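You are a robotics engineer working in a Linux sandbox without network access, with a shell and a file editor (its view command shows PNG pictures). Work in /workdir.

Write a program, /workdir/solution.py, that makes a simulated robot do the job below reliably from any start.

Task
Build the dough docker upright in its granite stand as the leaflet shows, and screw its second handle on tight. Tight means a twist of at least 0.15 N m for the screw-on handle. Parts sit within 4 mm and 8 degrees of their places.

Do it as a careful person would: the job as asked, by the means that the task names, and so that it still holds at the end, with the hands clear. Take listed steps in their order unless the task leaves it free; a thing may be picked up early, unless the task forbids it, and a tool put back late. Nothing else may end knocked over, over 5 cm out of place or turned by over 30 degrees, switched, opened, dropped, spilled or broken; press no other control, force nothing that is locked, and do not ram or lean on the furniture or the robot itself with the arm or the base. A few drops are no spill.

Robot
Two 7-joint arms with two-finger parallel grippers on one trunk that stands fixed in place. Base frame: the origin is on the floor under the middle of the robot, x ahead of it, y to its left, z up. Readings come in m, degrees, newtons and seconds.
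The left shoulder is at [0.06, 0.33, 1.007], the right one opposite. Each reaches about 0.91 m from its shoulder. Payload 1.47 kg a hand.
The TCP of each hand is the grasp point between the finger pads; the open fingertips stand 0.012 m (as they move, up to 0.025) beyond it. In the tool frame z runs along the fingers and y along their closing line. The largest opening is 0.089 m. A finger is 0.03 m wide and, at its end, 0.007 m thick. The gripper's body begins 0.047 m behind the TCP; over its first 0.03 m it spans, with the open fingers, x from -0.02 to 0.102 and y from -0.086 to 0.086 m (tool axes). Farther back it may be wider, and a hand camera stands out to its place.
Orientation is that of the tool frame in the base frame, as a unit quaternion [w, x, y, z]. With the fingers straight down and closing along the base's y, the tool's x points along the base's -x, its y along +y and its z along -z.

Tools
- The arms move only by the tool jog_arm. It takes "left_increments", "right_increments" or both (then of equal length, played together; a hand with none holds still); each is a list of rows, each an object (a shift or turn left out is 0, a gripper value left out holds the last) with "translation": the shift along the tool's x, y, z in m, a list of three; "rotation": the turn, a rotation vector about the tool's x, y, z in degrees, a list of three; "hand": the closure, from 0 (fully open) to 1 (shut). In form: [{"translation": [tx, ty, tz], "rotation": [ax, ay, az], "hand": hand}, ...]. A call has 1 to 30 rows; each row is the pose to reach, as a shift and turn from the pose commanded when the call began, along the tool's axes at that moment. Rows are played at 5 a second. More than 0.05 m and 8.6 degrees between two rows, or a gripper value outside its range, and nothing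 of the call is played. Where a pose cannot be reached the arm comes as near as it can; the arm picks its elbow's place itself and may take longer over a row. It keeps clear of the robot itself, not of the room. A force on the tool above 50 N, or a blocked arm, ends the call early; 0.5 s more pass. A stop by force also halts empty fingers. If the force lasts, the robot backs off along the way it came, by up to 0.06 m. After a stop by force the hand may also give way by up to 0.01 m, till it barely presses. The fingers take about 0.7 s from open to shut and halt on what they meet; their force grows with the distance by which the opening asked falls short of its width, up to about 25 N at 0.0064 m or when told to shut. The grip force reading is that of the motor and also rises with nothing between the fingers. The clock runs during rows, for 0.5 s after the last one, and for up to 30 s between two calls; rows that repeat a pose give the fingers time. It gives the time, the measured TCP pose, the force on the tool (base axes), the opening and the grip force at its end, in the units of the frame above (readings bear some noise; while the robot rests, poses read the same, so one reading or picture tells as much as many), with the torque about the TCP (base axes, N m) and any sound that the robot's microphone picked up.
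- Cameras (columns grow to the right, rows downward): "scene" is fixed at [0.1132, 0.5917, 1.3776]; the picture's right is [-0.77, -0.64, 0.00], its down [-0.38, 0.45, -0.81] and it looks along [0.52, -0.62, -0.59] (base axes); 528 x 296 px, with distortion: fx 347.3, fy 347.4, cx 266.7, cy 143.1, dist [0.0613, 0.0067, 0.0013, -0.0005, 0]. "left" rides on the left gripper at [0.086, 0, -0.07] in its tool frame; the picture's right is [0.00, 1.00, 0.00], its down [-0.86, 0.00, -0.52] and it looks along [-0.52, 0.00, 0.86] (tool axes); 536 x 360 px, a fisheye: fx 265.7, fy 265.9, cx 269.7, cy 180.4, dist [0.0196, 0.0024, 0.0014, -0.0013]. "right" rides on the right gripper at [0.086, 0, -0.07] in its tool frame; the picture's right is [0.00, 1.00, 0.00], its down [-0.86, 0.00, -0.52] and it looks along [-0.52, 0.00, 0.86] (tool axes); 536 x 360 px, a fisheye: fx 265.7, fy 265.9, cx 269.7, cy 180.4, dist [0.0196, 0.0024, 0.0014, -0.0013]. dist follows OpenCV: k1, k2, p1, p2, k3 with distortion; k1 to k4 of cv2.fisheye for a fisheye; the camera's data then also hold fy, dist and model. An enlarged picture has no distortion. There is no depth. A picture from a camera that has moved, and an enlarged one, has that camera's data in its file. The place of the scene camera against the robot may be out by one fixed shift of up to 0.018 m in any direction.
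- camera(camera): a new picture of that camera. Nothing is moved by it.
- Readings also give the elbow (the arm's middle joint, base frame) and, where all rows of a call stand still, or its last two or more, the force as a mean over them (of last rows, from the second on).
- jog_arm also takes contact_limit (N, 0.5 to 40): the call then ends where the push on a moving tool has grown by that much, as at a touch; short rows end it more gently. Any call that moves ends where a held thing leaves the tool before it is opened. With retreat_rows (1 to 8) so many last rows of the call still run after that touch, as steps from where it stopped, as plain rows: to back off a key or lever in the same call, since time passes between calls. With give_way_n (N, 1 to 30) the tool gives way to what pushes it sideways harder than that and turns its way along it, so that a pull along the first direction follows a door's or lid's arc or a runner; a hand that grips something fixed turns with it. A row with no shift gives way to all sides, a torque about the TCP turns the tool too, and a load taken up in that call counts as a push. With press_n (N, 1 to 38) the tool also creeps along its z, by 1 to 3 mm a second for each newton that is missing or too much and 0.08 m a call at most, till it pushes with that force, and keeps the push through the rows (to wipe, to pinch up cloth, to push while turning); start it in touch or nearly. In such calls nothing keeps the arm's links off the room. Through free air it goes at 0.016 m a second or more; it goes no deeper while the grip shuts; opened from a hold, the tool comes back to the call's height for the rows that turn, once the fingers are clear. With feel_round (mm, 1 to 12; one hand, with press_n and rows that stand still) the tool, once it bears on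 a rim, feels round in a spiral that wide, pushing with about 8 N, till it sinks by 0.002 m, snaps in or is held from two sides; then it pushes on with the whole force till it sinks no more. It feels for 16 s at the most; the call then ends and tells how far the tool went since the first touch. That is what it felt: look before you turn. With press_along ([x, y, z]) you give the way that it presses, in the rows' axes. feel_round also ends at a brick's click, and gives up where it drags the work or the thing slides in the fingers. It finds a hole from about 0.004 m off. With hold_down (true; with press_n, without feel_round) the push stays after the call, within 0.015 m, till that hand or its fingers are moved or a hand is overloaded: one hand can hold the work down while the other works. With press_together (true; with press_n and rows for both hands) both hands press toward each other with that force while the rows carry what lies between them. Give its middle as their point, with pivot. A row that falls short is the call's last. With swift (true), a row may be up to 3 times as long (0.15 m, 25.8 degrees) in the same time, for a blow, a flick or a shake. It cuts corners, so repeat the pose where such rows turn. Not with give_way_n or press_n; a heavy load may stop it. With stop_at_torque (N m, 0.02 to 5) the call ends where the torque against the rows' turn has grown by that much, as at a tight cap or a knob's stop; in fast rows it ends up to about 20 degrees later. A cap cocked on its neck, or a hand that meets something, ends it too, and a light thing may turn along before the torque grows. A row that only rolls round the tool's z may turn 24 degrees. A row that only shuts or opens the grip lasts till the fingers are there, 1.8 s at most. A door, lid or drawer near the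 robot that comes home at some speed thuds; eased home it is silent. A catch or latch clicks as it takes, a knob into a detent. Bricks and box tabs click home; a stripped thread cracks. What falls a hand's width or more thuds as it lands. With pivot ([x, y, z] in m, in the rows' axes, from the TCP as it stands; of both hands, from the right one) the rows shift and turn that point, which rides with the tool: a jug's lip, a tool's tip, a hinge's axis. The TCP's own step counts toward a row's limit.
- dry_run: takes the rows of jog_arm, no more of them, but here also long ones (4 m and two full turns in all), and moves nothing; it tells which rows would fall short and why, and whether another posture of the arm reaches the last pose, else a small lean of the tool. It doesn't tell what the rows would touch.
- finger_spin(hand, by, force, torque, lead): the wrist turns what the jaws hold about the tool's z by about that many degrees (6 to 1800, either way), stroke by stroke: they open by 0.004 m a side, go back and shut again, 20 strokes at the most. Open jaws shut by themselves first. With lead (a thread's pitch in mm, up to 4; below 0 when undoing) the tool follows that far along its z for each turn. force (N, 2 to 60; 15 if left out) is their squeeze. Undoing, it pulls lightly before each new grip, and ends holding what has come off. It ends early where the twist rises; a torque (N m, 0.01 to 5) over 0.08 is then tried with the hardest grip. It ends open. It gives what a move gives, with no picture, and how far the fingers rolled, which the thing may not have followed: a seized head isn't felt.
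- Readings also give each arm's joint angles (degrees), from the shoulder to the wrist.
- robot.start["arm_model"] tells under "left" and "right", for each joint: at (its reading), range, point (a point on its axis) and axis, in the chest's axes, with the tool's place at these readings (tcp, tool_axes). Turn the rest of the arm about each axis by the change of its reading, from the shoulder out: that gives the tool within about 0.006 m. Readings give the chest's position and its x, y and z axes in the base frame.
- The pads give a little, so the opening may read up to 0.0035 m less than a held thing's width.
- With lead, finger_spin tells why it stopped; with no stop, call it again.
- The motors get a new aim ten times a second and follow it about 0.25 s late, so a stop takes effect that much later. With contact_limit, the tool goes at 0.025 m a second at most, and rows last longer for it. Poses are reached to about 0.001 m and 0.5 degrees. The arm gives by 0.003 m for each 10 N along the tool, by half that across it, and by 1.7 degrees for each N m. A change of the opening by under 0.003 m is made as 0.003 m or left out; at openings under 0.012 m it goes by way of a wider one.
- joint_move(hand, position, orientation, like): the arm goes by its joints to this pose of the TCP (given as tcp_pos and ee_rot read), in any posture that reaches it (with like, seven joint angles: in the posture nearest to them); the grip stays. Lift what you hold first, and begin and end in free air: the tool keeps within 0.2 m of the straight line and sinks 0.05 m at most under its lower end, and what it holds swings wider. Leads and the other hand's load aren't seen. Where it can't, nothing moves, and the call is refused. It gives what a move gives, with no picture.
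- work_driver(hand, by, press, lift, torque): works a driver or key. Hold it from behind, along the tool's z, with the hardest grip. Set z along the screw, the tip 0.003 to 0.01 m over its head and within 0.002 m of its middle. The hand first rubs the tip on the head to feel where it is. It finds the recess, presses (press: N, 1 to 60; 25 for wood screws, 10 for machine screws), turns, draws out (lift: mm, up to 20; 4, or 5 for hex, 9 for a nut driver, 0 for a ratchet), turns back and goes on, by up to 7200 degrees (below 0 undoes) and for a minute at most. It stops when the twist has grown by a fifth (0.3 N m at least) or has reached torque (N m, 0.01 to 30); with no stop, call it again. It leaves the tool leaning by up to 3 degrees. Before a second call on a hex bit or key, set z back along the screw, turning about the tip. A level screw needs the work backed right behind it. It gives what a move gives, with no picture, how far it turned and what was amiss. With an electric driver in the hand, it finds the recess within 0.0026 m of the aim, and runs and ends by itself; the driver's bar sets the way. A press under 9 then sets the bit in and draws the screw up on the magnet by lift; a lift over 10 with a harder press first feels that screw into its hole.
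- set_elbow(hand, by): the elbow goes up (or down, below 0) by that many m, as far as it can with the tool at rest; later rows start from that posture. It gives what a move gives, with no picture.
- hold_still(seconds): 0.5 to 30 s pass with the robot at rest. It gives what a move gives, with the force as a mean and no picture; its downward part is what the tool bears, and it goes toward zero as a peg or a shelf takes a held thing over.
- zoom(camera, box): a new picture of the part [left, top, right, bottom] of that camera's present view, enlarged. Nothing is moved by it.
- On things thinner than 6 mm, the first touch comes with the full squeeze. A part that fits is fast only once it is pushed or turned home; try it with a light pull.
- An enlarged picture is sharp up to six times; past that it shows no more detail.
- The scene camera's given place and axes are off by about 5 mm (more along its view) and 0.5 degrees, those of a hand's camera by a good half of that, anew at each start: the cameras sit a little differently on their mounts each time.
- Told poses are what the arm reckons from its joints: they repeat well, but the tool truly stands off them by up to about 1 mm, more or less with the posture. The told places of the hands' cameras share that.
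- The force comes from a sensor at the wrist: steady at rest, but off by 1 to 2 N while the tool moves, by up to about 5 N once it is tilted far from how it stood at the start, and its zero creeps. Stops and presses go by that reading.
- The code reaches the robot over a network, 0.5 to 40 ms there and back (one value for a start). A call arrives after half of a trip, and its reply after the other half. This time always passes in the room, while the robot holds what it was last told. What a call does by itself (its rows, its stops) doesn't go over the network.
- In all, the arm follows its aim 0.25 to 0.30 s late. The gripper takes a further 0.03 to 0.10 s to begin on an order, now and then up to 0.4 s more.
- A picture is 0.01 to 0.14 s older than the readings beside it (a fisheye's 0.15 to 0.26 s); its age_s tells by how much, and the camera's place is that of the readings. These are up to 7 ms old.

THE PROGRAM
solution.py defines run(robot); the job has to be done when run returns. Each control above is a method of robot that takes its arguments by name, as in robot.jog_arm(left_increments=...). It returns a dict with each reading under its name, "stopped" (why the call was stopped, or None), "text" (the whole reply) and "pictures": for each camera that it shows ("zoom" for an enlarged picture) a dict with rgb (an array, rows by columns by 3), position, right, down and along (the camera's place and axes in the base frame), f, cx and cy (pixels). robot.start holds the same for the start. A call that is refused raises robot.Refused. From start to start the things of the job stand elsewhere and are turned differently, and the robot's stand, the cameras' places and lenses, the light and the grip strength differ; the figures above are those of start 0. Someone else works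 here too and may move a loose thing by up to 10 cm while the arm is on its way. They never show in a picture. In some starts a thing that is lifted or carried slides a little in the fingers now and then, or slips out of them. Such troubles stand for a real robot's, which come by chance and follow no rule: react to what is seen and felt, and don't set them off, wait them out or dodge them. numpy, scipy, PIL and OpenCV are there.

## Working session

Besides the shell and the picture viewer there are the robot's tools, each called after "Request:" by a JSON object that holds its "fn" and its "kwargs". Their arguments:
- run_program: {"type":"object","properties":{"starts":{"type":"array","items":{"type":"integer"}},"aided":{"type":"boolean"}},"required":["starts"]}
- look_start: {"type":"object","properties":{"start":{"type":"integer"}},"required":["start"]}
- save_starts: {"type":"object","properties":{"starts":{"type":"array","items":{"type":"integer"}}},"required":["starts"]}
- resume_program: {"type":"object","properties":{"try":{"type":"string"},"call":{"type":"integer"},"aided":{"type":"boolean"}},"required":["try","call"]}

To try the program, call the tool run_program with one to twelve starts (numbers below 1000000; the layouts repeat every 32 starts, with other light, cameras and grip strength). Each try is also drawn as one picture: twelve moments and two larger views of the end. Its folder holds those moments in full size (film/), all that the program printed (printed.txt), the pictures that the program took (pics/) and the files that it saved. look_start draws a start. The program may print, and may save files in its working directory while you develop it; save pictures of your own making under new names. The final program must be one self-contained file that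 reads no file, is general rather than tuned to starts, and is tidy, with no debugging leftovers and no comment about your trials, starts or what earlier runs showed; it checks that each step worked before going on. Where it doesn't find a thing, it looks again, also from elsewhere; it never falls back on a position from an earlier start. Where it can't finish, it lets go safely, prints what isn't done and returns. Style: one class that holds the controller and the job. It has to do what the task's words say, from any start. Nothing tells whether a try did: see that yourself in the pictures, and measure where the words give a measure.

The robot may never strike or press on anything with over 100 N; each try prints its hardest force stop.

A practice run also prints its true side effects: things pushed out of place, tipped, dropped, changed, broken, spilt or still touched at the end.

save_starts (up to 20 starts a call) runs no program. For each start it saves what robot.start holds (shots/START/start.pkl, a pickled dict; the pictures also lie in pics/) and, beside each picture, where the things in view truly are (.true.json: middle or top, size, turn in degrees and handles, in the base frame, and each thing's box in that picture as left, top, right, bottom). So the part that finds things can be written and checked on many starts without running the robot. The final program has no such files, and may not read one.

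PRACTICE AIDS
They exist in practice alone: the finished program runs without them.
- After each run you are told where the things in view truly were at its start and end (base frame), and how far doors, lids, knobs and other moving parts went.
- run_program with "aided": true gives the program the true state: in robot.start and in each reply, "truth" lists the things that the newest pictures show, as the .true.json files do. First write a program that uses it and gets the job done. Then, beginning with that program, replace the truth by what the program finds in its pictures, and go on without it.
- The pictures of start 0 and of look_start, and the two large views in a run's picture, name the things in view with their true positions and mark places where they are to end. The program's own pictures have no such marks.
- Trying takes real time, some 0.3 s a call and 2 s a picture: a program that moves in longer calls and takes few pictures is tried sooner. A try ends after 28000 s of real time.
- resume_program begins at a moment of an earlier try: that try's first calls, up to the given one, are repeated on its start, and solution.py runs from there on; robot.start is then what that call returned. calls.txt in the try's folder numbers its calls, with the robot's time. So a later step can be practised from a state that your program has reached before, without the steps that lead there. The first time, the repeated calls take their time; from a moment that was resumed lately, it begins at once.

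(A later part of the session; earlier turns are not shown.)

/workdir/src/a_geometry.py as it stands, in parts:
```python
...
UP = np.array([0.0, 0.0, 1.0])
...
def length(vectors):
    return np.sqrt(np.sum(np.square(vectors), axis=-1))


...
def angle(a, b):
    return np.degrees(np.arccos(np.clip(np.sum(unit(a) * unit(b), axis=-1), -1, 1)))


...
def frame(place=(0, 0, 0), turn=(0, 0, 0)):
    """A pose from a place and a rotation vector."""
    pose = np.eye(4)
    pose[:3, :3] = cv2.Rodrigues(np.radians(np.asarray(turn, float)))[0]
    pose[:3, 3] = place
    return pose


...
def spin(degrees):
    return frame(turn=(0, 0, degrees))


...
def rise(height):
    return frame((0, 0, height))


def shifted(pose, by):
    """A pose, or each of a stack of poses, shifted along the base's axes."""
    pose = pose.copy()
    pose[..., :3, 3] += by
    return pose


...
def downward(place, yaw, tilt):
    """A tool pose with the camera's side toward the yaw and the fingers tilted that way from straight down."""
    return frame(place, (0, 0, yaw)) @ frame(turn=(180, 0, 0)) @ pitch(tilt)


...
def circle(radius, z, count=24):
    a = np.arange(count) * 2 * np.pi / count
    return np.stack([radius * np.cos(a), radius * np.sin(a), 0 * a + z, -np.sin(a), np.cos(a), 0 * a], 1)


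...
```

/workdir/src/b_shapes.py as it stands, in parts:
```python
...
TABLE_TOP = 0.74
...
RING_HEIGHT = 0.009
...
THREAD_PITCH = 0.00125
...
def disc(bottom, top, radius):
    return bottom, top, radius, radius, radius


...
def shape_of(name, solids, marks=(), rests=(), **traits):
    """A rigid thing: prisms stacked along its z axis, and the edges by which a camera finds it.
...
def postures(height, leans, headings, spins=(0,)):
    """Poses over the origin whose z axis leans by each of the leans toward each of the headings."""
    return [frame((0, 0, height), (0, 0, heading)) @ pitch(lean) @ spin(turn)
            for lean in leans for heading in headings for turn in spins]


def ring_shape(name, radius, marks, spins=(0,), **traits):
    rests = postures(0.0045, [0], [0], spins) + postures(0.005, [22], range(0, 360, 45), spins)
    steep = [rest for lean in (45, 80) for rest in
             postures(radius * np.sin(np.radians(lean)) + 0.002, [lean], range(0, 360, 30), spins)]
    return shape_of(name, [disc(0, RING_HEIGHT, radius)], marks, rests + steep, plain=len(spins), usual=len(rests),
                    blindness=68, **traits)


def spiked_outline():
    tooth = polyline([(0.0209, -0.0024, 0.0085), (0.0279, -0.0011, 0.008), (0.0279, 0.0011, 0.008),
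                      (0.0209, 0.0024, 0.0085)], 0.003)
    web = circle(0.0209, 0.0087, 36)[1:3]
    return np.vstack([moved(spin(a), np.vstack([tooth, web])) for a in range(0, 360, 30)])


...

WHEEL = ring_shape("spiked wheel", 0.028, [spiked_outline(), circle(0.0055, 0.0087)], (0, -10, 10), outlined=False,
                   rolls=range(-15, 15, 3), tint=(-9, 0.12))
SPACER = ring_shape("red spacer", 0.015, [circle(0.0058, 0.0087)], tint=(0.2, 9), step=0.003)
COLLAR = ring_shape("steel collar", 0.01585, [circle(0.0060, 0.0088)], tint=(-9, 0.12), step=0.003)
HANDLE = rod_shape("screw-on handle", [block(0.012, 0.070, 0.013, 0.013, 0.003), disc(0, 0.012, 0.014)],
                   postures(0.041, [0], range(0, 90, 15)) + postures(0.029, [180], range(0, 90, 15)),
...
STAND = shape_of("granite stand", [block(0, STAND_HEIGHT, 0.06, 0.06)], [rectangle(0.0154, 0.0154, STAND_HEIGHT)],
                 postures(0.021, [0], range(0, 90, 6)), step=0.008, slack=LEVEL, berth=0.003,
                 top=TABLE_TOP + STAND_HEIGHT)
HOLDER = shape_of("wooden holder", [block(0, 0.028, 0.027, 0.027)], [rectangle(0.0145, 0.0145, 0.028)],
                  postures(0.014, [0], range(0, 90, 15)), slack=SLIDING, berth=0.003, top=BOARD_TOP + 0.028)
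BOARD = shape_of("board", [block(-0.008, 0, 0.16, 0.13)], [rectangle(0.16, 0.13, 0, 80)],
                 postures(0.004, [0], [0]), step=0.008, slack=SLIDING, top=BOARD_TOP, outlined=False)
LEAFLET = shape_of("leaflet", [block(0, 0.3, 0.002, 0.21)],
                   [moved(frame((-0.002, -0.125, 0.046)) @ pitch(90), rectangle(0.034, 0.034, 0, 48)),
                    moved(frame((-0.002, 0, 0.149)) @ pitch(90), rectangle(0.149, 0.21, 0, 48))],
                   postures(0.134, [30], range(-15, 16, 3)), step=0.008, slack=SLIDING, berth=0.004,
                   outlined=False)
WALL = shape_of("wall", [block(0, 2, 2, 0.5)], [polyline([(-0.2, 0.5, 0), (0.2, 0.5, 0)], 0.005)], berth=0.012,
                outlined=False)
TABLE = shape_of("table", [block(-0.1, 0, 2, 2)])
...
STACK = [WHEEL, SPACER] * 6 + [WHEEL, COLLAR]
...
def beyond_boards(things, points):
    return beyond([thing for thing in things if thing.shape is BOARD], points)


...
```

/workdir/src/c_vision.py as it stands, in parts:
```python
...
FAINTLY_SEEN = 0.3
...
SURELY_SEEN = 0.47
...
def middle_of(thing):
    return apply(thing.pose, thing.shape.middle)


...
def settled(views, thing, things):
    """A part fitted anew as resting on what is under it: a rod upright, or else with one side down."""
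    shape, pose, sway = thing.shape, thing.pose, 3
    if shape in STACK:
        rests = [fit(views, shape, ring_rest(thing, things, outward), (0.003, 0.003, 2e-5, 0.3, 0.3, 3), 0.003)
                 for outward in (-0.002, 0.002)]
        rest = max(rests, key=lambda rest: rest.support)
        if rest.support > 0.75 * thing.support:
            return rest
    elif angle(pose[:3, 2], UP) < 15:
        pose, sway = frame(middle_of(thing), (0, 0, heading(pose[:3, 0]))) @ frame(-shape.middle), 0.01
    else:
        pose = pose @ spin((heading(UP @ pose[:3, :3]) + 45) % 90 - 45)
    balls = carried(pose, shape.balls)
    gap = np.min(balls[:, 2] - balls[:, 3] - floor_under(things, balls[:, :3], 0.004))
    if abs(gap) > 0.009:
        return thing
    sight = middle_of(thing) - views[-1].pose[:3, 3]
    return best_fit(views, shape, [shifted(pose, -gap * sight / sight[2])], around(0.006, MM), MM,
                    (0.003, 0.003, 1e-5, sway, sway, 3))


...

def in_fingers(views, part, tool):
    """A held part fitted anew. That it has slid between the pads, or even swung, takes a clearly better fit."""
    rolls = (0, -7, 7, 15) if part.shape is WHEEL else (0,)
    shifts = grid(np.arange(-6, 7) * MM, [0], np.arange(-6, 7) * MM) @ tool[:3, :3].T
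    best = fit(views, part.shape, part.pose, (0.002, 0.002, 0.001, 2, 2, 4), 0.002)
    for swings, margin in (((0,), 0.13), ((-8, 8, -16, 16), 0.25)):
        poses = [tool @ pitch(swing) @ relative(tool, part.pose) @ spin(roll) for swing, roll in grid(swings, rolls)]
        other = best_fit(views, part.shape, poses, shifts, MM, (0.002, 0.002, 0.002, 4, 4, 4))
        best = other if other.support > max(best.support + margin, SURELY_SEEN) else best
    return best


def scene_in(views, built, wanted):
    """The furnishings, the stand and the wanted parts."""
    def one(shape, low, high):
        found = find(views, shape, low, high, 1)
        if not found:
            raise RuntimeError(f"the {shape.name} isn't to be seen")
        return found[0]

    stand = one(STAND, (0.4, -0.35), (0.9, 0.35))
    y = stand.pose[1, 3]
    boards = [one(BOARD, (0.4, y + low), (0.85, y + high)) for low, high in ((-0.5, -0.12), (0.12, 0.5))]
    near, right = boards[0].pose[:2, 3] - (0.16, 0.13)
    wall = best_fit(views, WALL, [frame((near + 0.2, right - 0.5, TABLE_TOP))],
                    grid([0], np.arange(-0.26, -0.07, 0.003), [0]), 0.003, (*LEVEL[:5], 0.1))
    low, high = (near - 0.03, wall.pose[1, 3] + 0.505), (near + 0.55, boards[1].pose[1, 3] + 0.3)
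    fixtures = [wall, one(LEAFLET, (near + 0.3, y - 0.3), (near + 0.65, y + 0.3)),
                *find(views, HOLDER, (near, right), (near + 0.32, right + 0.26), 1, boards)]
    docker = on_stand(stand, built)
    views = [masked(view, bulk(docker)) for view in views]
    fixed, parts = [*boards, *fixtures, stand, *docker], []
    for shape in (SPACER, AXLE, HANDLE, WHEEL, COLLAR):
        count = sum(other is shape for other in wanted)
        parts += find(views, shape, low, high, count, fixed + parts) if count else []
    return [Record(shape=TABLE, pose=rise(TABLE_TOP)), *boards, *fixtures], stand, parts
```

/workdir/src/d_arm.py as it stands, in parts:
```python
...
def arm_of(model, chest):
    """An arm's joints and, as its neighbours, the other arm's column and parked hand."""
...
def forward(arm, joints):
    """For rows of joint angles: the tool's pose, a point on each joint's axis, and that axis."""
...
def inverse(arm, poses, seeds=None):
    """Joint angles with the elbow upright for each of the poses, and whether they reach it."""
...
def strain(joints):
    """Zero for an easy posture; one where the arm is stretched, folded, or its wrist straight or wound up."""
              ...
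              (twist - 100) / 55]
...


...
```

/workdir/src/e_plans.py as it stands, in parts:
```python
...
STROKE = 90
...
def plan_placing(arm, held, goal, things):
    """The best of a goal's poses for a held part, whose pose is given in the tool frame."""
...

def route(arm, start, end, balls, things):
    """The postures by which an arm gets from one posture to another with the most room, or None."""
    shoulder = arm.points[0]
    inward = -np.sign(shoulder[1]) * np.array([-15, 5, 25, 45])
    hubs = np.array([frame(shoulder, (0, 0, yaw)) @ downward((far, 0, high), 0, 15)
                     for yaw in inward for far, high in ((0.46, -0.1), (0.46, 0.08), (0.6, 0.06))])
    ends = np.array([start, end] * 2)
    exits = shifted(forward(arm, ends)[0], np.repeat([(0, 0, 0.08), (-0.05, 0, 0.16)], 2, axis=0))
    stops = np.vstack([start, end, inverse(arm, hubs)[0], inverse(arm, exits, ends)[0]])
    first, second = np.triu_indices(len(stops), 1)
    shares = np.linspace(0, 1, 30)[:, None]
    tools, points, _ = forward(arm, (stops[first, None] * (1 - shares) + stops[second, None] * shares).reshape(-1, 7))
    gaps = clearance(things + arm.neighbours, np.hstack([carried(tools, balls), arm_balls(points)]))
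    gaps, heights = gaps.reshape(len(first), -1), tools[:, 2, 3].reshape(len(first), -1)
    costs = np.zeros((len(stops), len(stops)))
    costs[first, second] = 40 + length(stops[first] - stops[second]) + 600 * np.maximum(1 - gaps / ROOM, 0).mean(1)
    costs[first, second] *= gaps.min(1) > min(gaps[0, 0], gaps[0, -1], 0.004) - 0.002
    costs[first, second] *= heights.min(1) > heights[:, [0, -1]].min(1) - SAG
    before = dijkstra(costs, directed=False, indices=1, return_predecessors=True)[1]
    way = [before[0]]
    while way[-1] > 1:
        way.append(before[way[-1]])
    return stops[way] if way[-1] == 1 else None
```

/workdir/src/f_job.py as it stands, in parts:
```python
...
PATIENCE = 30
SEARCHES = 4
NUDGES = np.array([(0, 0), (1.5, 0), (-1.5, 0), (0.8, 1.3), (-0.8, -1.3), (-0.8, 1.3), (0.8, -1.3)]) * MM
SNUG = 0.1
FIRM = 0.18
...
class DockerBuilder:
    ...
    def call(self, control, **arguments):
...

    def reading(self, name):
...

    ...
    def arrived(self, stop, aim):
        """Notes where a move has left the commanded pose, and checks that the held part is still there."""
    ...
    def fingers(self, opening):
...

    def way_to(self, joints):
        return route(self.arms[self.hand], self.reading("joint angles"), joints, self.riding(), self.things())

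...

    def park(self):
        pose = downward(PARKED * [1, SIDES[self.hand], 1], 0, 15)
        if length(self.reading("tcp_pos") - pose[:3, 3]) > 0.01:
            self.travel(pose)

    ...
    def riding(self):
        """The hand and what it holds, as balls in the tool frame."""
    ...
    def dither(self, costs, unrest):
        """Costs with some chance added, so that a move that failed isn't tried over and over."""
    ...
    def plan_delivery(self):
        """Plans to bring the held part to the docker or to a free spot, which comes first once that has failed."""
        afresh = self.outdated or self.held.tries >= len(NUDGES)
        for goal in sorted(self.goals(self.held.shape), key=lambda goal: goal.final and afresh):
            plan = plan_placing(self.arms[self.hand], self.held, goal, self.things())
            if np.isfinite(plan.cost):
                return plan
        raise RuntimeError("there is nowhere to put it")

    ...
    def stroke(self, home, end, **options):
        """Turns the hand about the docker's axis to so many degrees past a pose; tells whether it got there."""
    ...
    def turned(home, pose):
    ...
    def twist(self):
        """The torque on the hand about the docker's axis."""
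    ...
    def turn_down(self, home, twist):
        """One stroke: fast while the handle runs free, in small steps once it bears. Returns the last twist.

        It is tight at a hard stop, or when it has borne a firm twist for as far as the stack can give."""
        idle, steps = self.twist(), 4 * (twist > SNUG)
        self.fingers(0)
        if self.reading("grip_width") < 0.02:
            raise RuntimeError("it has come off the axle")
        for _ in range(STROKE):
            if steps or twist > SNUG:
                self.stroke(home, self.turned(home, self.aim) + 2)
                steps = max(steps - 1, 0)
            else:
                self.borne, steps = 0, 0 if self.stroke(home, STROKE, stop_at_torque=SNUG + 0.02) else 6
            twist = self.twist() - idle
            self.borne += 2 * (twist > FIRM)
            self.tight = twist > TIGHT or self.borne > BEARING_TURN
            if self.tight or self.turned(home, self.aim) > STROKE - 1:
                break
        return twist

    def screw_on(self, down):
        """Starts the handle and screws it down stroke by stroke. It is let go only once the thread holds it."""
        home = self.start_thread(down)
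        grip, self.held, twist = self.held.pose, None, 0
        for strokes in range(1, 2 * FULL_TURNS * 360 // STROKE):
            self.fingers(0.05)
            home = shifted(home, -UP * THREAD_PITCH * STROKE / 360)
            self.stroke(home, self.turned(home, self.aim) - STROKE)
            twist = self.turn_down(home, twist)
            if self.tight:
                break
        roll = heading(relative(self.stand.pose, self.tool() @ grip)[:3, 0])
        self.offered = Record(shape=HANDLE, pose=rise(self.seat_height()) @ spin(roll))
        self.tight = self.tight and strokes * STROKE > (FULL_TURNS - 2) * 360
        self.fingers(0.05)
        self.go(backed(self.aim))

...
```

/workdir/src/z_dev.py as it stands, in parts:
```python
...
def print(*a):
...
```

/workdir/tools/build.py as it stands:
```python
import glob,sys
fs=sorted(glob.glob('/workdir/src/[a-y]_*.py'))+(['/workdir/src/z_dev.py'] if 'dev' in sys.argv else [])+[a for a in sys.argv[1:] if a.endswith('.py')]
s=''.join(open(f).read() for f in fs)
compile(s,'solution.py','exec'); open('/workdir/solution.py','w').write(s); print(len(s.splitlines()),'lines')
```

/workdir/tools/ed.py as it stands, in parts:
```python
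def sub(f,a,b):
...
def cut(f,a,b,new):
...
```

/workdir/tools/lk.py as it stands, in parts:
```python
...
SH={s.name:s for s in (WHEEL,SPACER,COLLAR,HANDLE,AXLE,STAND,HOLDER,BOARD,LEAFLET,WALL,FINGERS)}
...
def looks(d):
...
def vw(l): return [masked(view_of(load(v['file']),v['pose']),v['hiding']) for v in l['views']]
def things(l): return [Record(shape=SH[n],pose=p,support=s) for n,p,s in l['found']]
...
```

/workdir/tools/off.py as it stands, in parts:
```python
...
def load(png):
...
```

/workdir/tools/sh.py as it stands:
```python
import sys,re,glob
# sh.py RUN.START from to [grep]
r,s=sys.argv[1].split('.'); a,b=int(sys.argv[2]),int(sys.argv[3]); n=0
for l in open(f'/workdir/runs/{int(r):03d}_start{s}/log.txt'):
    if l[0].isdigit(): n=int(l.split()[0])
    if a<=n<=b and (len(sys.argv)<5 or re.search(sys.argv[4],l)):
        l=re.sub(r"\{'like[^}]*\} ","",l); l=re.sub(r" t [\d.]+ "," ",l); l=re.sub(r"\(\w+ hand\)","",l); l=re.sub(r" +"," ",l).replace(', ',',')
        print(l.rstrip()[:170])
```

```bash
cd /workdir/tools; cat ed.py; cp -r ../src ../old/src_ctx9a; cat > e40.py <<'EOF'
from ed import *
sub(B,'''def ring_shape(name, radius, marks, spins=(0,), **traits):
    rests = postures(0.0045, [0], [0], spins) + postures(0.005, [22], range(0, 360, 45), spins)
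    steep = [rest for lean in (45, 80) for rest in
             postures(radius * np.sin(np.radians(lean)) + 0.002, [lean], range(0, 360, 30), spins)]
    return shape_of(name, [disc(0, RING_HEIGHT, radius)], marks, rests + steep, plain=len(spins), usual=len(rests),
                    blindness=68, **traits)
''','''def ring_shape(name, solids, marks, spins=(0,), **traits):
    rests = postures(0.0045, [0], [0], spins) + postures(0.005, [22], range(0, 360, 45), spins)
    steep = [rest for lean in (45, 80) for rest in
             postures(solids[0][2] * np.sin(np.radians(lean)) + 0.002, [lean], range(0, 360, 30), spins)]
    return shape_of(name, solids, marks, rests + steep, plain=len(spins), usual=len(rests), blindness=68, **traits)
''')
sub(B,'''WHEEL = ring_shape("spiked wheel", 0.028, [spiked_outline(), circle(0.0055, 0.0087)], (0, -10, 10), outlined=False,
                   rolls=range(-15, 15, 3), tint=(-9, 0.12))
SPACER = ring_shape("red spacer", 0.015, [circle(0.0058, 0.0087)], tint=(0.2, 9), step=0.003)
COLLAR = ring_shape("steel collar", 0.01585, [circle(0.0060, 0.0088)], tint=(-9, 0.12), step=0.003)
''','''WHEEL = ring_shape("spiked wheel", [disc(0.0025, 0.0065, 0.028), disc(0, RING_HEIGHT, 0.0209)],
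                   [spiked_outline(), circle(0.0055, 0.0087)], (0, -10, 10), outlined=False, rolls=range(-15, 15, 3),
                   tint=(-9, 0.12))
SPACER = ring_shape("red spacer", [disc(0, RING_HEIGHT, 0.015)], [circle(0.0058, 0.0087)], tint=(0.2, 9), step=0.003)
COLLAR = ring_shape("steel collar", [disc(0, RING_HEIGHT, 0.01585)], [circle(0.0060, 0.0088)], tint=(-9, 0.12),
                    step=0.003)
''')
sub(C,'''    """A part fitted anew as resting on what is under it: a rod upright, or else with one side down."""
    shape, pose, sway = thing.shape, thing.pose, 3
    if shape in STACK:
''','''    """A part fitted anew as resting on what is under it: upright or leaning, and a rod with one side down.

    The lean of a small ring is hard to see, so that is taken from where it lies."""
    shape, pose, sway = thing.shape, thing.pose, 3
    if shape in (SPACER, COLLAR):
''')
sub(C,'''    elif angle(pose[:3, 2], UP) < 15:
''','''    elif angle(pose[:3, 2], UP) < (6 if shape is WHEEL else 15):
''')
sub(C,'''    else:
        pose = pose @ spin((heading''','''    elif shape is not WHEEL:
        pose = pose @ spin((heading''')
EOF
python e40.py; cat > t36.py <<'EOF'
from lk import *
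out=[]
for d in sorted(glob.glob('/workdir/runs/02[23]_start*'))+sorted(glob.glob('/workdir/runs/021_start3[345]')):
    L=looks(d); room=None; flat=0
    for l in L:
        if l['kind']=='scene_in': room=[Record(shape=TABLE,pose=rise(TABLE_TOP))]+[t for t in things(l) if t.shape in (BOARD,WALL,LEAFLET,HOLDER,STAND)]
        if l['kind']=='best_fit': free=things(l)[0]
        if l['kind']=='settled' and l['found'][0][0]==WHEEL.name and l['truth']:
            old=things(l)[0]; tr=[t for t in l['truth'] if 'wheel' in t['name']]
            if not tr or free.support<0.42: continue
            t=min(tr,key=lambda t:length(middle_of(free)-t['centre'])); T=min(t['tilt'],180-t['tilt'])
            if length(middle_of(free)-t['centre'])>0.015: continue
            odd=T>3 or angle(old.pose[:3,2],UP)>3 or angle(free.pose[:3,2],UP)>1 or abs(beyond_boards(room,middle_of(free)[None])[0])<0.035
            flat+=not odd
            if not odd and flat>2: continue
            new=settled(vw(l),free,room)
            f=lambda x:[*(middle_of(x)-t['centre'])*1000,angle(x.pose[:3,2],UP)-T,x.support]
            out.append([T,*f(old),*f(new)])
            if abs(out[-1][8])>1.3 or abs(out[-1][9])>1.5 or length(np.array(out[-1][6:8]))>2: print(d[-11:],l['n'],np.round(out[-1],1))
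R=np.array(out)
for name,m in (('flat',R[:,0]<3),('tipped',(R[:,0]>=3)&(R[:,0]<40))):
    print(name,m.sum(),'old mean',R[m,1:6].mean(0).round(2),'sd',R[m,1:6].std(0).round(2),'\n   new mean',R[m,6:].mean(0).round(2),'sd',R[m,6:].std(0).round(2))
EOF
time python t36.py
```

```text
def sub(f,a,b):
    s=open(f).read(); assert s.count(a)==1,(f,a,s.count(a)); open(f,'w').write(s.replace(a,b))
A,B,C,D,E,F,Z=[f'/workdir/src/{n}.py' for n in ('a_geometry','b_shapes','c_vision','d_arm','e_plans','f_job','z_dev')]
def cut(f,a,b,new):
    s=open(f).read(); i=s.index(a); j=s.index(b,i) if b else len(s); open(f,'w').write(s[:i]+new+s[j:])
022_start67 246 [19.   0.2 -3.1 10.2  1.9  0.5  0.2 -2.3  7.9  1.8  0.6]
022_start67 251 [19.  -3.9  3.2 10.4 -1.5  0.5 -2.4  2.4  8.  -1.7  0.6]
022_start67 328 [20.   1.1  1.4  2.6  0.9  0.8  2.7  1.   0.3  2.2  0.6]
022_start67 372 [19.   0.2  1.7  1.4 -2.2  0.7  0.5  1.5 -0.2 -1.8  0.6]
022_start78 494 [90.   1.8 -2.3 -0.1  0.7  0.5  1.8 -2.3 -0.1  0.7  0.5]
022_start78 497 [90.   2.9 -2.5 -0.1 -0.9  0.7  2.9 -2.5 -0.1 -0.9  0.7]
023_start99 464 [ 9.  -0.4 -0.9  1.1  0.5  0.8 -0.5 -0.5  0.1  1.5  0.9]
021_start33 505 [18.  -1.6  1.8  0.3 -3.6  0.9 -1.3  1.8 -0.8 -1.3  0.9]
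021_start34 994 [90.   2.  -0.8 -0.4 -1.5  0.6  2.  -0.8 -0.5 -1.5  0.6]
021_start34 997 [90.   4.  -2.  -0.5 -0.9  0.7  4.  -2.1 -0.5 -0.9  0.6]
flat 229 old mean [-0.16  0.08  0.49  0.09  0.88] sd [0.39 0.44 0.12 0.88 0.03] 
   new mean [-0.15  0.08  0.5   0.    0.88] sd [0.38 0.44 0.02 0.   0.03]
tipped 76 old mean [-0.22  0.11  1.45 -1.94  0.79] sd [0.74 0.93 1.53 1.29 0.06] 
   new mean [-0.09  0.25  0.06 -0.1   0.83] sd [0.68 0.71 1.33 0.69 0.06]
real	0m39.462s
user	0m32.401s
sys	0m5.855s
```

```bash
cd /workdir; grep -e "scene_in board" -e "> calibrate" runs/022_start67/log.txt | cut -c1-170; python tools/sh.py 22.67 245 251 | grep wheel | cut -c1-170;  for d in runs/02[23]_start*; do grep "scene_in board" $d/log.txt | sed -E 's/.*board \[ *([-0-9.]+) +([-0-9.]+).*sup ([0-9.]+).*hd ([-0-9.]+).*/\1,\2,\3,\4/' | awk -v d=${d:5} '{a[NR%2]=a[NR%2]" "$0} END{if(NR>2) print d, a[1], "|", a[0]}' | cut -c1-250; done
```

```text
  > calibrate [-0.195  -2.6924  1.5708] [ 0.11    0.034  -0.1605] cpu 0.3
  > calibrate [0.3265 2.0693 0.3888] [ 0.0041 -0.0571  0.0737] cpu 0.3
    scene_in board [ 0.6916 -0.4137  0.7452] sup 0.61 tilt 0.2 hd -0.1 
    scene_in board [0.6535 0.2158 0.7435] sup 0.58 tilt 0.2 hd -0.1 
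    scene_in board [ 0.6916 -0.4138  0.7453] sup 0.63 tilt 0.2 hd -0.0 
    scene_in board [0.6899 0.2149 0.7436] sup 0.70 tilt 0.1 hd -0.1 
 best_fit spiked wheel [0.525 0.1528 0.7523] sup 0.85 tilt 19.0 hd 133.7 ERR [-0. -0.2 1.3] T19 Y-76.0
 settled spiked wheel [0.5252 0.1499 0.7612] sup 0.54 tilt 20.9 hd 133.2 ERR [ 0.2 -3.1 10.2] T19 Y-76.0
 > plan_pick spiked wheel w 0.055 right cost 1.34 tilt 15 at [-0.0005 -0.0001 0.0264] cpu 1.2
 best_fit spiked wheel [0.5252 0.1547 0.7554] sup 0.87 tilt 19.5 hd 133.7 ERR [0.2 1.7 4.4] T19 Y-76.0
 settled spiked wheel [0.5211 0.1562 0.7614] sup 0.54 tilt 17.5 hd 134.3 ERR [-3.9 3.2 10.4] T19 Y-76.0
022_start40  0.6403,-0.3148,0.68,-0.2 0.6402,-0.3149,0.67,-0.2 0.6404,-0.3152,0.71,-0.1 |  0.6395,0.3145,0.67,-0.2 0.6398,0.3147,0.72,0.1 0.6395,0.3147,0.64,-0.2
022_start43  0.6414,-0.3145,0.65,-0.1 0.641,-0.3145,0.70,-0.2 0.6413,-0.3143,0.72,-0.2 0.6411,-0.3147,0.72,-0.0 |  0.6263,0.3319,0.65,0.3 0.6263,0.3315,0.70,0.2 0.6263,0.3316,0.75,0.1 0.626,0.3321,0.75,0.2
022_start44  0.5863,-0.3656,0.67,0.8 0.5863,-0.3653,0.71,0.9 |  0.5902,0.2649,0.68,-0.1 0.5908,0.2649,0.74,-0.2
022_start47  0.64,-0.3141,0.68,-0.0 0.6399,-0.3142,0.74,-0.1 |  0.6395,0.3151,0.64,-0.2 0.6394,0.3155,0.73,-0.0
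022_start65  0.5897,-0.3138,0.62,-0.3 0.59,-0.3135,0.61,-0.3 0.59,-0.3145,0.63,-0.2 |  0.5911,0.3146,0.66,-0.1 0.5911,0.3143,0.65,-0.1 0.5909,0.3148,0.68,-0.0
022_start67  0.6916,-0.4137,0.61,-0.1 0.6916,-0.4138,0.63,-0.0 |  0.6535,0.2158,0.58,-0.1 0.6899,0.2149,0.70,-0.1
022_start73  0.6892,-0.2633,0.71,-0.2 0.6891,-0.2633,0.77,-0.2 |  0.6717,0.3524,0.65,-2.9 0.6715,0.3519,0.74,-3.0
022_start77  0.5793,-0.337,0.68,0.5 0.5798,-0.3364,0.67,0.5 |  0.5899,0.316,0.64,-0.1 0.5898,0.3158,0.65,0.1
022_start78  0.6399,-0.4647,0.61,-0.2 0.6401,-0.4648,0.64,-0.4 0.6399,-0.4653,0.66,-0.2 0.6402,-0.4647,0.74,-0.2 0.6397,-0.4645,0.76,-0.2 |  0.6274,0.1467,0.66,2.0 0.6277,0.1488,0.68,1.9 0.6278,0.1485,0.68,1.9 0.6277,0.1468,0.78,2.0 0.6276,0.1471,0.7
023_start43  0.6411,-0.3144,0.66,-0.1 0.6408,-0.3146,0.68,-0.2 |  0.6264,0.3321,0.65,0.3 0.6263,0.3313,0.73,0.2
023_start47  0.64,-0.3144,0.67,-0.1 0.6401,-0.3143,0.68,-0.1 |  0.6393,0.3149,0.67,-0.1 0.6392,0.3152,0.62,-0.1
023_start68  0.5869,-0.2626,0.63,0.1 0.5877,-0.262,0.64,0.2 |  0.5904,0.3652,0.59,-0.1 0.5909,0.3653,0.61,-0.1
023_start70  0.5387,-0.316,0.63,-0.2 0.5385,-0.3166,0.64,-0.2 0.5389,-0.3163,0.68,-0.2 |  0.5407,0.3157,0.69,-0.3 0.5408,0.3155,0.69,-0.2 0.5416,0.3156,0.72,-0.3
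023_start71  0.5354,-0.2434,0.63,0.6 0.5357,-0.2432,0.65,0.6 0.5351,-0.2439,0.69,0.5 |  0.5401,0.3651,0.68,-0.1 0.5402,0.3654,0.66,-0.2 0.5402,0.3651,0.71,-0.1
023_start78  0.6394,-0.4649,0.66,-0.1 0.6401,-0.4648,0.67,-0.3 0.6397,-0.465,0.73,-0.3 |  0.6277,0.1481,0.65,1.8 0.6278,0.1481,0.65,2.0 0.6274,0.148,0.64,1.9
023_start99  0.69,-0.4149,0.64,-0.0 0.6897,-0.415,0.65,-0.1 0.6901,-0.415,0.70,-0.0 0.6903,-0.4148,0.68,-0.0 0.6895,-0.4149,0.69,-0.1 0.6903,-0.4147,0.68,-0.1 0.6898,-0.4148,0.68,-0.0 0.6899,-0.4148,0.68,-0.0 0.6899,-0.4147,0.68,0.0 |  0.6898,0.2155,
```

```bash
cd /workdir/tools; cat > e41.py <<'EOF'
from ed import *
cut(F,'    def way_to(self, joints):','    def park(self):','''    def way_to(self, joints, barred=()):
        return route(self.arms[self.hand], self.reading("joint angles"), joints, self.riding(), self.things(), barred)

    def swing(self, pose, joints):
        """One move by the joints; tells whether the robot took it on."""
        orientation = np.roll(Rotation.from_matrix(pose[:3, :3]).as_quat(), 1)
        try:
            stop = self.call("joint_move", hand=self.hand, position=pose[:3, 3].tolist(),
                             orientation=orientation.tolist(), like=joints.tolist())["stopped"]
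        except RuntimeError:
            return False
        self.arrived(stop, pose)
        if stop:
            raise RuntimeError("the arm was held up")
        return True

    def travel(self, pose, joints=None):
        """Goes to a pose round the things that are known, and by another way where the robot refuses one."""
        arm, barred = self.arms[self.hand], []
        joints = inverse(arm, pose[None])[0][0] if joints is None else joints
        while len(barred) < DETOURS and (way := self.way_to(joints, barred)) is not None:
            for aim, posture in zip([*forward(arm, way)[0][:-1], pose], way):
                if not self.swing(aim, posture):
                    barred.append((self.reading("joint angles"), posture))
                    break
            else:
                return
        raise RuntimeError("no free way for the arm")

''')
sub(F,'SEARCHES = 4\n','SEARCHES = 4\nDETOURS = 6\n')
sub(F,'''            plan = plan_placing(self.arms[self.hand], self.held, goal, self.things())
''','''            goal.costs = self.dither(goal.costs, self.held.tries)
            plan = plan_placing(self.arms[self.hand], self.held, goal, self.things())
''')
sub(E,'''def route(arm, start, end, balls, things):
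    """The postures by which an arm gets from one posture to another with the most room, or None."""''','''def route(arm, start, end, balls, things, barred):
    """The postures by which an arm gets from one posture to another with the most room, or None.

    Barred legs, each a pair of postures, are left out."""''')
sub(E,'''    hubs = np.array([frame(shoulder, (0, 0, yaw)) @ downward((far, 0, high), 0, 15)
                     for yaw in inward for far, high in ((0.46, -0.1), (0.46, 0.08), (0.6, 0.06))])''',
'''    hubs = np.array([frame(shoulder, (0, 0, yaw)) @ downward((far, 0, high), 0, tilt) for yaw in inward
                     for far, high, tilt in ((0.46, -0.1, 15), (0.46, 0.08, 15), (0.6, 0.06, 15), (0.66, 0.02, 95))])''')
sub(E,'''    before = dijkstra(''','''    for leg in barred:
        near = [length(stops - posture) < 15 for posture in leg]
        costs[np.ix_(*near)] = costs[np.ix_(*near[::-1])] = 0
    before = dijkstra(''')
sub(C,'''    for swings, margin in (((0,), 0.13), ((-8, 8, -16, 16), 0.25)):''','''    for swings, margin, least in (((0,), 0.13, SURELY_SEEN), ((-7, 7, -14, 14, -21, 21), 0.25, FAINTLY_SEEN)):''')
sub(C,'''max(best.support + margin, SURELY_SEEN)''','''max(best.support + margin, least)''')
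EOF
python e41.py; cat t27.py; cat > t37.py <<'EOF'
from lk import *
st=pickle.load(open('/workdir/shots/6/start.pkl','rb')); arm=arm_of(st['arm_model']['right'],frame(st['chest position']))
for far,high,tilt in ((0.66,0.02,95),(0.66,0.02,80),(0.62,0.02,90),(0.7,0.0,95)):
    P=np.array([frame(arm.points[0],(0,0,y))@downward((far,0,high),0,tilt) for y in (5,45)])
    q,ok=inverse(arm,P); print(far,high,tilt,q.round(),ok,P[:,:3,3].round(3),strain(q))
EOF
python t37.py
```

```text
from lk import *
n=0
for d in sorted(glob.glob('/workdir/runs/02[012]_start*')):
    for l in looks(d):
        if l['kind']!='in_fingers' or l['views'][0]['file'] is None: continue
        name,pose=l['args'][0]; tool=l['args'][1]; sh=SH[name]
        old=things(l)[0]; moved_=angle(old.pose[:3,2],pose[:3,2])>4 or length(middle_of(old)-apply(pose,sh.middle))>0.0035
        if not moved_ and sh is not HANDLE and old.support>0.55: continue
        r=in_fingers(vw(l),Record(shape=sh,pose=pose),tool); n+=1
        dd=length(middle_of(r)-middle_of(old))*1000
        if moved_ or dd>0.3:
            print(d.split('/')[-1].replace('_start','.')[1:],l['n'],name.split()[-1],'old %.2f sw %.0f | new %.2f sw %.0f'%(old.support,angle(old.pose[:3,2],pose[:3,2]),r.support,angle(r.pose[:3,2],pose[:3,2])),((middle_of(r)-apply(pose,sh.middle))@tool[:3,:3]*1000).round(0),'diff %.1f'%dd)
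print(n)
0.66 0.02 95 [[  5.  36.  -0. 121.   0. -72.  -0.]
 [ 45.  36.  -0. 121.   0. -72.  -0.]] [ True  True] [[ 0.717 -0.272  1.027]
 [ 0.527  0.137  1.027]] [0. 0.]
0.66 0.02 80 [[  5.  24.   0. 126.   0. -50.  -0.]
 [ 45.  24.   0. 126.   0. -50.  -0.]] [ True  True] [[ 0.717 -0.272  1.027]
 [ 0.527  0.137  1.027]] [0. 0.]
0.62 0.02 90 [[  5.  27.  -0. 132.   0. -69.  -0.]
 [ 45.  27.  -0. 132.   0. -69.  -0.]] [ True  True] [[ 0.678 -0.276  1.027]
 [ 0.498  0.108  1.027]] [0. 0.]
0.7 0.0 95 [[  5.  44.  -0. 110.   0. -69.  -0.]
 [ 45.  44.  -0. 110.   0. -69.  -0.]] [ True  True] [[ 0.757 -0.269  1.007]
 [ 0.555  0.165  1.007]] [0. 0.]
```

```bash
cd /workdir/tools; sed -i 's/(0.66, 0.02, 95)/(0.66, 0.06, 85)/' ../src/e_plans.py; cat > t38.py <<'EOF'
from lk import *
src=open('/workdir/old/src_ctx9a/c_vision.py').read(); i=src.index('def in_fingers'); j=src.index('def scene_in')
exec(src[i:j].replace('def in_fingers','def old_in_fingers'))
n=0
for d in sorted(glob.glob('/workdir/runs/02[0123]_start*')):
    for l in looks(d):
        if l['kind']!='in_fingers' or l['views'][0]['file'] is None: continue
        name,pose=l['args'][0]; tool=l['args'][1]; sh=SH[name]
        log=things(l)[0]; moved_=angle(log.pose[:3,2],pose[:3,2])>4
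        if not moved_ and log.support>0.55: continue
        v=vw(l); old=old_in_fingers(v,Record(shape=sh,pose=pose),tool); r=in_fingers(v,Record(shape=sh,pose=pose),tool); n+=1
        tr=[t for t in l['truth'] or [] if name.split()[-1] in t['name']]
        t=tr and min(tr,key=lambda t:length(middle_of(r)-t['centre']))
        if angle(r.pose[:3,2],old.pose[:3,2])>0.5 or length(middle_of(r)-middle_of(old))>0.0003 or angle(r.pose[:3,2],pose[:3,2])>4:
            print(d.split('/')[-1].replace('_start','.')[1:],l['n'],name.split()[-1],'old %.2f tilt %.0f | new %.2f tilt %.0f'%(old.support,angle(old.pose[:3,2],UP),r.support,angle(r.pose[:3,2],UP)),'true',t and t['tilt'])
print(n)
EOF
time python t38.py
```

```text
21.34 106 wheel old 0.63 tilt 7 | new 0.63 tilt 7 true 9
21.37 81 axle old 0.00 tilt 0 | new 0.33 tilt 7 true 1
21.46 90 axle old 0.20 tilt 0 | new 0.58 tilt 13 true 13
22.73 93 spacer old 0.82 tilt 5 | new 0.82 tilt 5 true 5
23.70 95 axle old 0.10 tilt 0 | new 0.36 tilt 14 true 19
44
real	0m17.499s
user	0m16.338s
sys	0m0.884s
```

```bash
cd /workdir; grep -e "turn_down" -e "persist.*handle" runs/023_start47/log.txt | sed -E 's/.*turn_down twist ([-0-9.]+) borne ([0-9]+).*/\1,\2/' | tr '\n' ' '; echo; grep -n "turn_down" runs/023_start47/log.txt | cut -d: -f1 | tr '\n' ' '; echo; python tools/sh.py 23.68 58 66 | cut -c1-220; for d in runs/023_start*; do tail -1 $d/clock.txt; done | awk '{printf "%s calls %ss; ", $1, $3}'
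```

```text
0.08,0 0.12,0 0.16,0 0.15,0 0.14,0 0.11,0 0.19,4 0.10,0 0.06,0 0.12,0 0.10,0 0.08,0 0.07,0 0.12,0 0.10,0 0.13,2 0.12,0 0.07,0 0.10,0 0.15,0 0.13,0 0.12,0 0.35,18 0.59,22   > persist ======== built 16 setbacks 0 screw-on handle cpu 50.6 
703 716 734 752 768 784 807 823 835 847 863 875 887 901 924 949 965 981 993 1013 1029 1045 1070 1076 
58 zoom left {'box': [213,122,328,237]}
 best_fit spiked wheel [0.5651 0.2718 0.7526] sup 0.90 tilt 0.3 hd -4.7 ERR [ 0.1 -0.2 0.6] T0 Y-5.0
 settled spiked wheel [0.5651 0.2719 0.7525] sup 0.90 tilt 0.0 hd -4.8 ERR [ 0.1 -0.1 0.5] T0 Y-5.0
 > plan_pick spiked wheel w 0.055 left cost 1.06 tilt 15 at [-0.0001 -0.0005 0.0264] cpu 1.1
59 joint_move l [0.5597,0.2567,0.8328] q [16,17,-3,120,-21,43,99] w 0.0888 F [0.3,-0.3,0.2] Tz 0.02
60 hold_still l {} [0.56,0.2572,0.8329] q [16,17,-3,121,-21,43,99] w 0.0888 F [0.32,-0.21,0.14] Tz 0.03
61 zoom left {'box': [203,112,337,246]}
 best_fit spiked wheel [0.565 0.2725 0.7525] sup 0.89 tilt 0.1 hd -4.8 ERR [0. 0.5 0.5] T0 Y-5.0
 settled spiked wheel [0.565 0.2725 0.7525] sup 0.89 tilt 0.0 hd -4.8 ERR [0. 0.5 0.5] T0 Y-5.0
62 jog_arm l {'n': 1,'hand': 0.21} [0.56,0.2572,0.8329] q [16,17,-3,121,-21,43,99] w 0.07 F [0.4,-0.2,0.2] Tz 0.03
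63 jog_arm l {'n': 2} [0.5622,0.2648,0.8036] q [15,20,-4,121,-22,39,100] w 0.07 F [0.5,0.1,0.2] Tz 0.03
64 jog_arm l {'contact_limit': 5,'n': 8} [0.5648,0.2717,0.7779] q [15,24,-4,121,-23,36,100] w 0.07 F [0.4,-0.4,1.1] Tz 0.02 STOP stopped in row 8 : the force on the tool 
PRINT spiked wheel: the fingers met something on the way to it
65 jog_arm l {'n': 3} [0.5593,0.2565,0.8357] q [16,16,-3,121,-20,44,98] w 0.07 F [0.2,-0.1,0.0] Tz 0.02
66 jog_arm l {'n': 1,'hand': 0.0} [0.5593,0.2565,0.8358] q [16,16,-3,121,-20,44,99] w 0.0888 F [0.3,-0.1,0.1] Tz 0.02
567 calls 1080.2s; 829 calls 1255.0s; 547 calls 1000.6s; 537 calls 953.7s; 193 calls 407.5s; 598 calls 1106.4s; 518 calls 923.1s; 536 calls 991.1s; 528 calls 960.5s; 587 calls 1091.0s; 536 calls 981.5s; 822 calls 1603.6s; 
```

```bash
cd /workdir; sed -n '784,808p' runs/023_start47/log.txt | cut -c1-215; grep -e "in_fingers screw" -A3 runs/023_start47/log.txt | tail -5 | cut -c1-200; for d in runs/02[23]_start*; do grep "turn_down" $d/log.txt | sed -E 's/.*turn_down twist ([-0-9.]+) borne ([0-9]+).*/\1/' | head -20 | sort -n | sed -n '1p;$p' | tr '\n' '~'; echo -n " "; done
```

```text
  > turn_down twist 0.11 borne 0 tight False cpu 0.1
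551 jog_arm l {'n': 1, 'hand': 0.44} t 936.5 [0.7292, 0.0282, 1.0236] q [2, 46, 30, 53, 3, 66, -56] w 0.05 F [-2.4, -0.7, -0.6] Tz 0.18 
552 jog_arm l {'n': 13} t 939.7 [0.7243, 0.022, 1.0247] q [35, 37, -7, 65, -20, 58, 52] w 0.05 F [1.4, -0.6, -0.5] Tz 0.04 
553 jog_arm l {'n': 1, 'hand': 1.0} t 940.8 [0.725, 0.0229, 1.0238] q [35, 37, -7, 65, -20, 58, 52] w 0.026 F [1.8, -1.2, -0.7] Tz 0.1 
554 jog_arm l {'n': 1} t 941.6 [0.725, 0.0234, 1.0238] q [34, 37, -6, 66, -20, 56, 50] w 0.026 F [1.2, -1.3, -0.7] Tz 0.1 
555 jog_arm l {'n': 1} t 942.3 [0.7248, 0.0232, 1.0238] q [34, 36, -6, 68, -20, 55, 48] w 0.026 F [1.3, -1.1, -0.7] Tz 0.1 
556 jog_arm l {'n': 1} t 943.1 [0.7248, 0.0234, 1.0238] q [33, 35, -5, 69, -19, 53, 46] w 0.026 F [1.4, -1.4, -1.1] Tz 0.11 
557 jog_arm l {'n': 1} t 943.8 [0.7249, 0.0237, 1.0236] q [32, 34, -4, 70, -19, 52, 44] w 0.026 F [1.4, -1.6, -1.1] Tz 0.13 
558 jog_arm l {'stop_at_torque': 0.12, 'n': 11} t 946.2 [0.7261, 0.027, 1.0234] q [6, 34, 22, 74, 2, 46, -28] w 0.026 F [-1.6, -1.2, -0.7] Tz 0.15 STOP stopped in row 8 (left hand): the torque grew by the amount ask
559 jog_arm l {'n': 1} t 947.1 [0.7273, 0.0281, 1.0236] q [5, 35, 23, 73, 2, 47, -30] w 0.026 F [-1.7, -1.2, -0.9] Tz 0.15 
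560 jog_arm l {'n': 1} t 947.8 [0.727, 0.0277, 1.0235] q [5, 35, 23, 72, 3, 48, -32] w 0.026 F [-1.8, -1.0, -1.1] Tz 0.15 
561 jog_arm l {'n': 1} t 948.6 [0.7271, 0.0278, 1.0235] q [4, 36, 24, 72, 3, 49, -35] w 0.026 F [-1.7, -1.1, -0.5] Tz 0.15 
562 jog_arm l {'n': 1} t 949.3 [0.7273, 0.0279, 1.0235] q [4, 36, 25, 70, 3, 50, -37] w 0.026 F [-2.0, -1.1, -0.8] Tz 0.16 
563 jog_arm l {'n': 1} t 950.1 [0.728, 0.0283, 1.0233] q [3, 37, 26, 69, 4, 52, -39] w 0.026 F [-2.7, -1.6, -1.0] Tz 0.17 
564 jog_arm l {'n': 1} t 950.8 [0.7276, 0.0282, 1.0233] q [3, 38, 26, 68, 4, 53, -42] w 0.026 F [-2.0, -1.0, -0.4] Tz 0.16 
565 jog_arm l {'n': 1} t 951.6 [0.7277, 0.0282, 1.0233] q [2, 39, 27, 66, 4, 54, -43] w 0.026 F [-2.2, -0.9, -0.9] Tz 0.18 
566 jog_arm l {'n': 1} t 952.3 [0.7283, 0.0293, 1.0234] q [2, 40, 28, 65, 4, 56, -46] w 0.026 F [-2.4, -1.6, -0.6] Tz 0.18 
567 jog_arm l {'n': 1} t 953.1 [0.7283, 0.0293, 1.0233] q [2, 41, 28, 63, 4, 58, -48] w 0.026 F [-2.3, -0.9, -1.0] Tz 0.18 
568 jog_arm l {'n': 1} t 953.8 [0.7283, 0.0291, 1.0233] q [2, 42, 28, 62, 4, 59, -50] w 0.026 F [-2.7, -1.1, -0.8] Tz 0.22 
569 jog_arm l {'n': 1} t 954.6 [0.7286, 0.0292, 1.0233] q [2, 43, 29, 60, 4, 61, -52] w 0.026 F [-2.7, -1.2, -0.8] Tz 0.21 
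570 jog_arm l {'n': 1} t 955.3 [0.7286, 0.0293, 1.0233] q [2, 44, 29, 58, 4, 62, -53] w 0.026 F [-2.6, -1.1, -0.7] Tz 0.21 
571 jog_arm l {'n': 1} t 956.1 [0.7288, 0.0292, 1.0232] q [2, 45, 30, 56, 4, 64, -55] w 0.026 F [-2.7, -1.0, -0.2] Tz 0.21 
572 jog_arm l {'n': 1} t 956.8 [0.7288, 0.0291, 1.0232] q [2, 47, 30, 53, 4, 67, -57] w 0.026 F [-2.7, -0.8, -0.7] Tz 0.22 
  > turn_down twist 0.19 borne 4 tight False cpu 0.1
573 jog_arm l {'n': 1, 'hand': 0.44} t 958.0 [0.7296, 0.0294, 1.0232] q [2, 47, 30, 52, 4, 67, -57] w 0.05 F [-2.5, -0.9, -0.9] Tz 0.2 
--
    in_fingers screw-on handle [0.6854 0.0126 1.0052] sup 0.75 tilt 0.4 hd 14.4 
    level_fit spiked wheel [0.7295 0.0239 0.935 ] sup 0.69 tilt 0.0 hd 88.2 ERR [-0.5 -0.1  1. ] T0 Y-62.0
453 jog_arm l {'n': 2} t 818.1 [0.7245, 0.0227, 1.0367] q [29, 37, 2, 63, -26, 60, 54] w 0.026 F [1.2, -1.6, -1.3] Tz 0.12 
454 jog_arm l {'n': 13} t 821.3 [0.7281, 0.028, 1.0371] q [0, 48, 37, 51, -2, 68, -54] w 0.026 F [-2.3, -0.6, -0.8] Tz 0.18 
-0.00~0.07~ -0.03~0.04~ 0.00~0.04~ -0.06~0.06~ 0.02~0.07~ 0.02~0.06~ -0.04~0.02~ 0.02~0.11~ -0.04~0.02~ -0.09~-0.02~ -0.03~0.02~  -0.09~-0.01~ 0.06~0.19~ -0.02~0.05~ -0.00~0.06~  -0.01~0.03~ 0.03~0.09~ -0.04~0.05~ 0.01~0.06~ -0.01~0.04~ -0.04~0.04~ -0.06~0.01~ 
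```

```bash
cd /workdir/tools; cat > e42.py <<'EOF'
from ed import *
sub(F,'''        """One stroke: fast while the handle runs free, in small steps once it bears. Returns the last twist.

        It is tight at a hard stop, or when it has borne a firm twist for as far as the stack can give."""
        idle, steps = self.twist(), 4 * (twist > SNUG)
        self.fingers(0)
''','''        """Turns the open hand back, then the handle on: fast while it runs free, in small steps once it bears.

        It is tight at a hard stop, or when it has borne a firm twist for as far as the stack can give.
        The twist is measured against that on the open hand at both ends of the stroke; the last one is returned."""
        self.fingers(0.05)
        idle, steps = [self.twist()], 4 * (twist > SNUG)
        self.stroke(home, self.turned(home, self.aim) - STROKE)
        idle.insert(0, self.twist())
        self.fingers(0)
''')
sub(F,'''            twist = self.twist() - idle
''','''            twist = self.twist() - np.interp(self.turned(home, self.aim), (0, STROKE), idle)
''')
sub(F,'''            self.fingers(0.05)
            home = shifted(home, -UP * THREAD_PITCH * STROKE / 360)
            self.stroke(home, self.turned(home, self.aim) - STROKE)
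''','''            home = shifted(home, -UP * THREAD_PITCH * STROKE / 360)
''')
EOF
python e42.py; cd ..; python tools/build.py dev; python tools/unused.py; awk 'length>120' src/[a-y]*.py; grep -n "def turn_down" -A45 src/f_job.py
```

```text
1601 lines
unused method __init__
unused os
record fields unread []
self attrs unread set()
483:    def turn_down(self, home, twist):
484-        """Turns the open hand back, then the handle on: fast while it runs free, in small steps once it bears.
485-
486-        It is tight at a hard stop, or when it has borne a firm twist for as far as the stack can give.
487-        The twist is measured against that on the open hand at both ends of the stroke; the last one is returned."""
488-        self.fingers(0.05)
489-        idle, steps = [self.twist()], 4 * (twist > SNUG)
490-        self.stroke(home, self.turned(home, self.aim) - STROKE)
491-        idle.insert(0, self.twist())
492-        self.fingers(0)
493-        if self.reading("grip_width") < 0.02:
494-            raise RuntimeError("it has come off the axle")
495-        for _ in range(STROKE):
496-            if steps or twist > SNUG:
497-                self.stroke(home, self.turned(home, self.aim) + 2)
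498-                steps = max(steps - 1, 0)
499-            else:
500-                self.borne, steps = 0, 0 if self.stroke(home, STROKE, stop_at_torque=SNUG + 0.02) else 6
501-            twist = self.twist() - np.interp(self.turned(home, self.aim), (0, STROKE), idle)
502-            self.borne += 2 * (twist > FIRM)
503-            self.tight = twist > TIGHT or self.borne > BEARING_TURN
504-            if self.tight or self.turned(home, self.aim) > STROKE - 1:
505-                break
506-        return twist
507-
508-    def screw_on(self, down):
509-        """Starts the handle and screws it down stroke by stroke. It is let go only once the thread holds it."""
510-        home = self.start_thread(down)
511-        grip, self.held, twist = self.held.pose, None, 0
512-        for strokes in range(1, 2 * FULL_TURNS * 360 // STROKE):
513-            home = shifted(home, -UP * THREAD_PITCH * STROKE / 360)
514-            twist = self.turn_down(home, twist)
515-            if self.tight:
516-                break
517-        roll = heading(relative(self.stand.pose, self.tool() @ grip)[:3, 0])
518-        self.offered = Record(shape=HANDLE, pose=rise(self.seat_height()) @ spin(roll))
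519-        self.tight = self.tight and strokes * STROKE > (FULL_TURNS - 2) * 360
520-        self.fingers(0.05)
521-        self.go(backed(self.aim))
522-
523-    # ---- the whole
524-    def recover(self):
525-        """Gets the hand clear after a setback."""
526-        self.outdated = self.outdated or not self.held
527-        headroom = np.clip(PARKED[2] - self.aim[2, 3], 0, LIFT)
528-        self.jog(shifted(self.aim, headroom * UP) if self.held else backed(self.aim))
```

```bash
cd /workdir; cp -r src old/src_ctx9b
```

```text
(no output)
```

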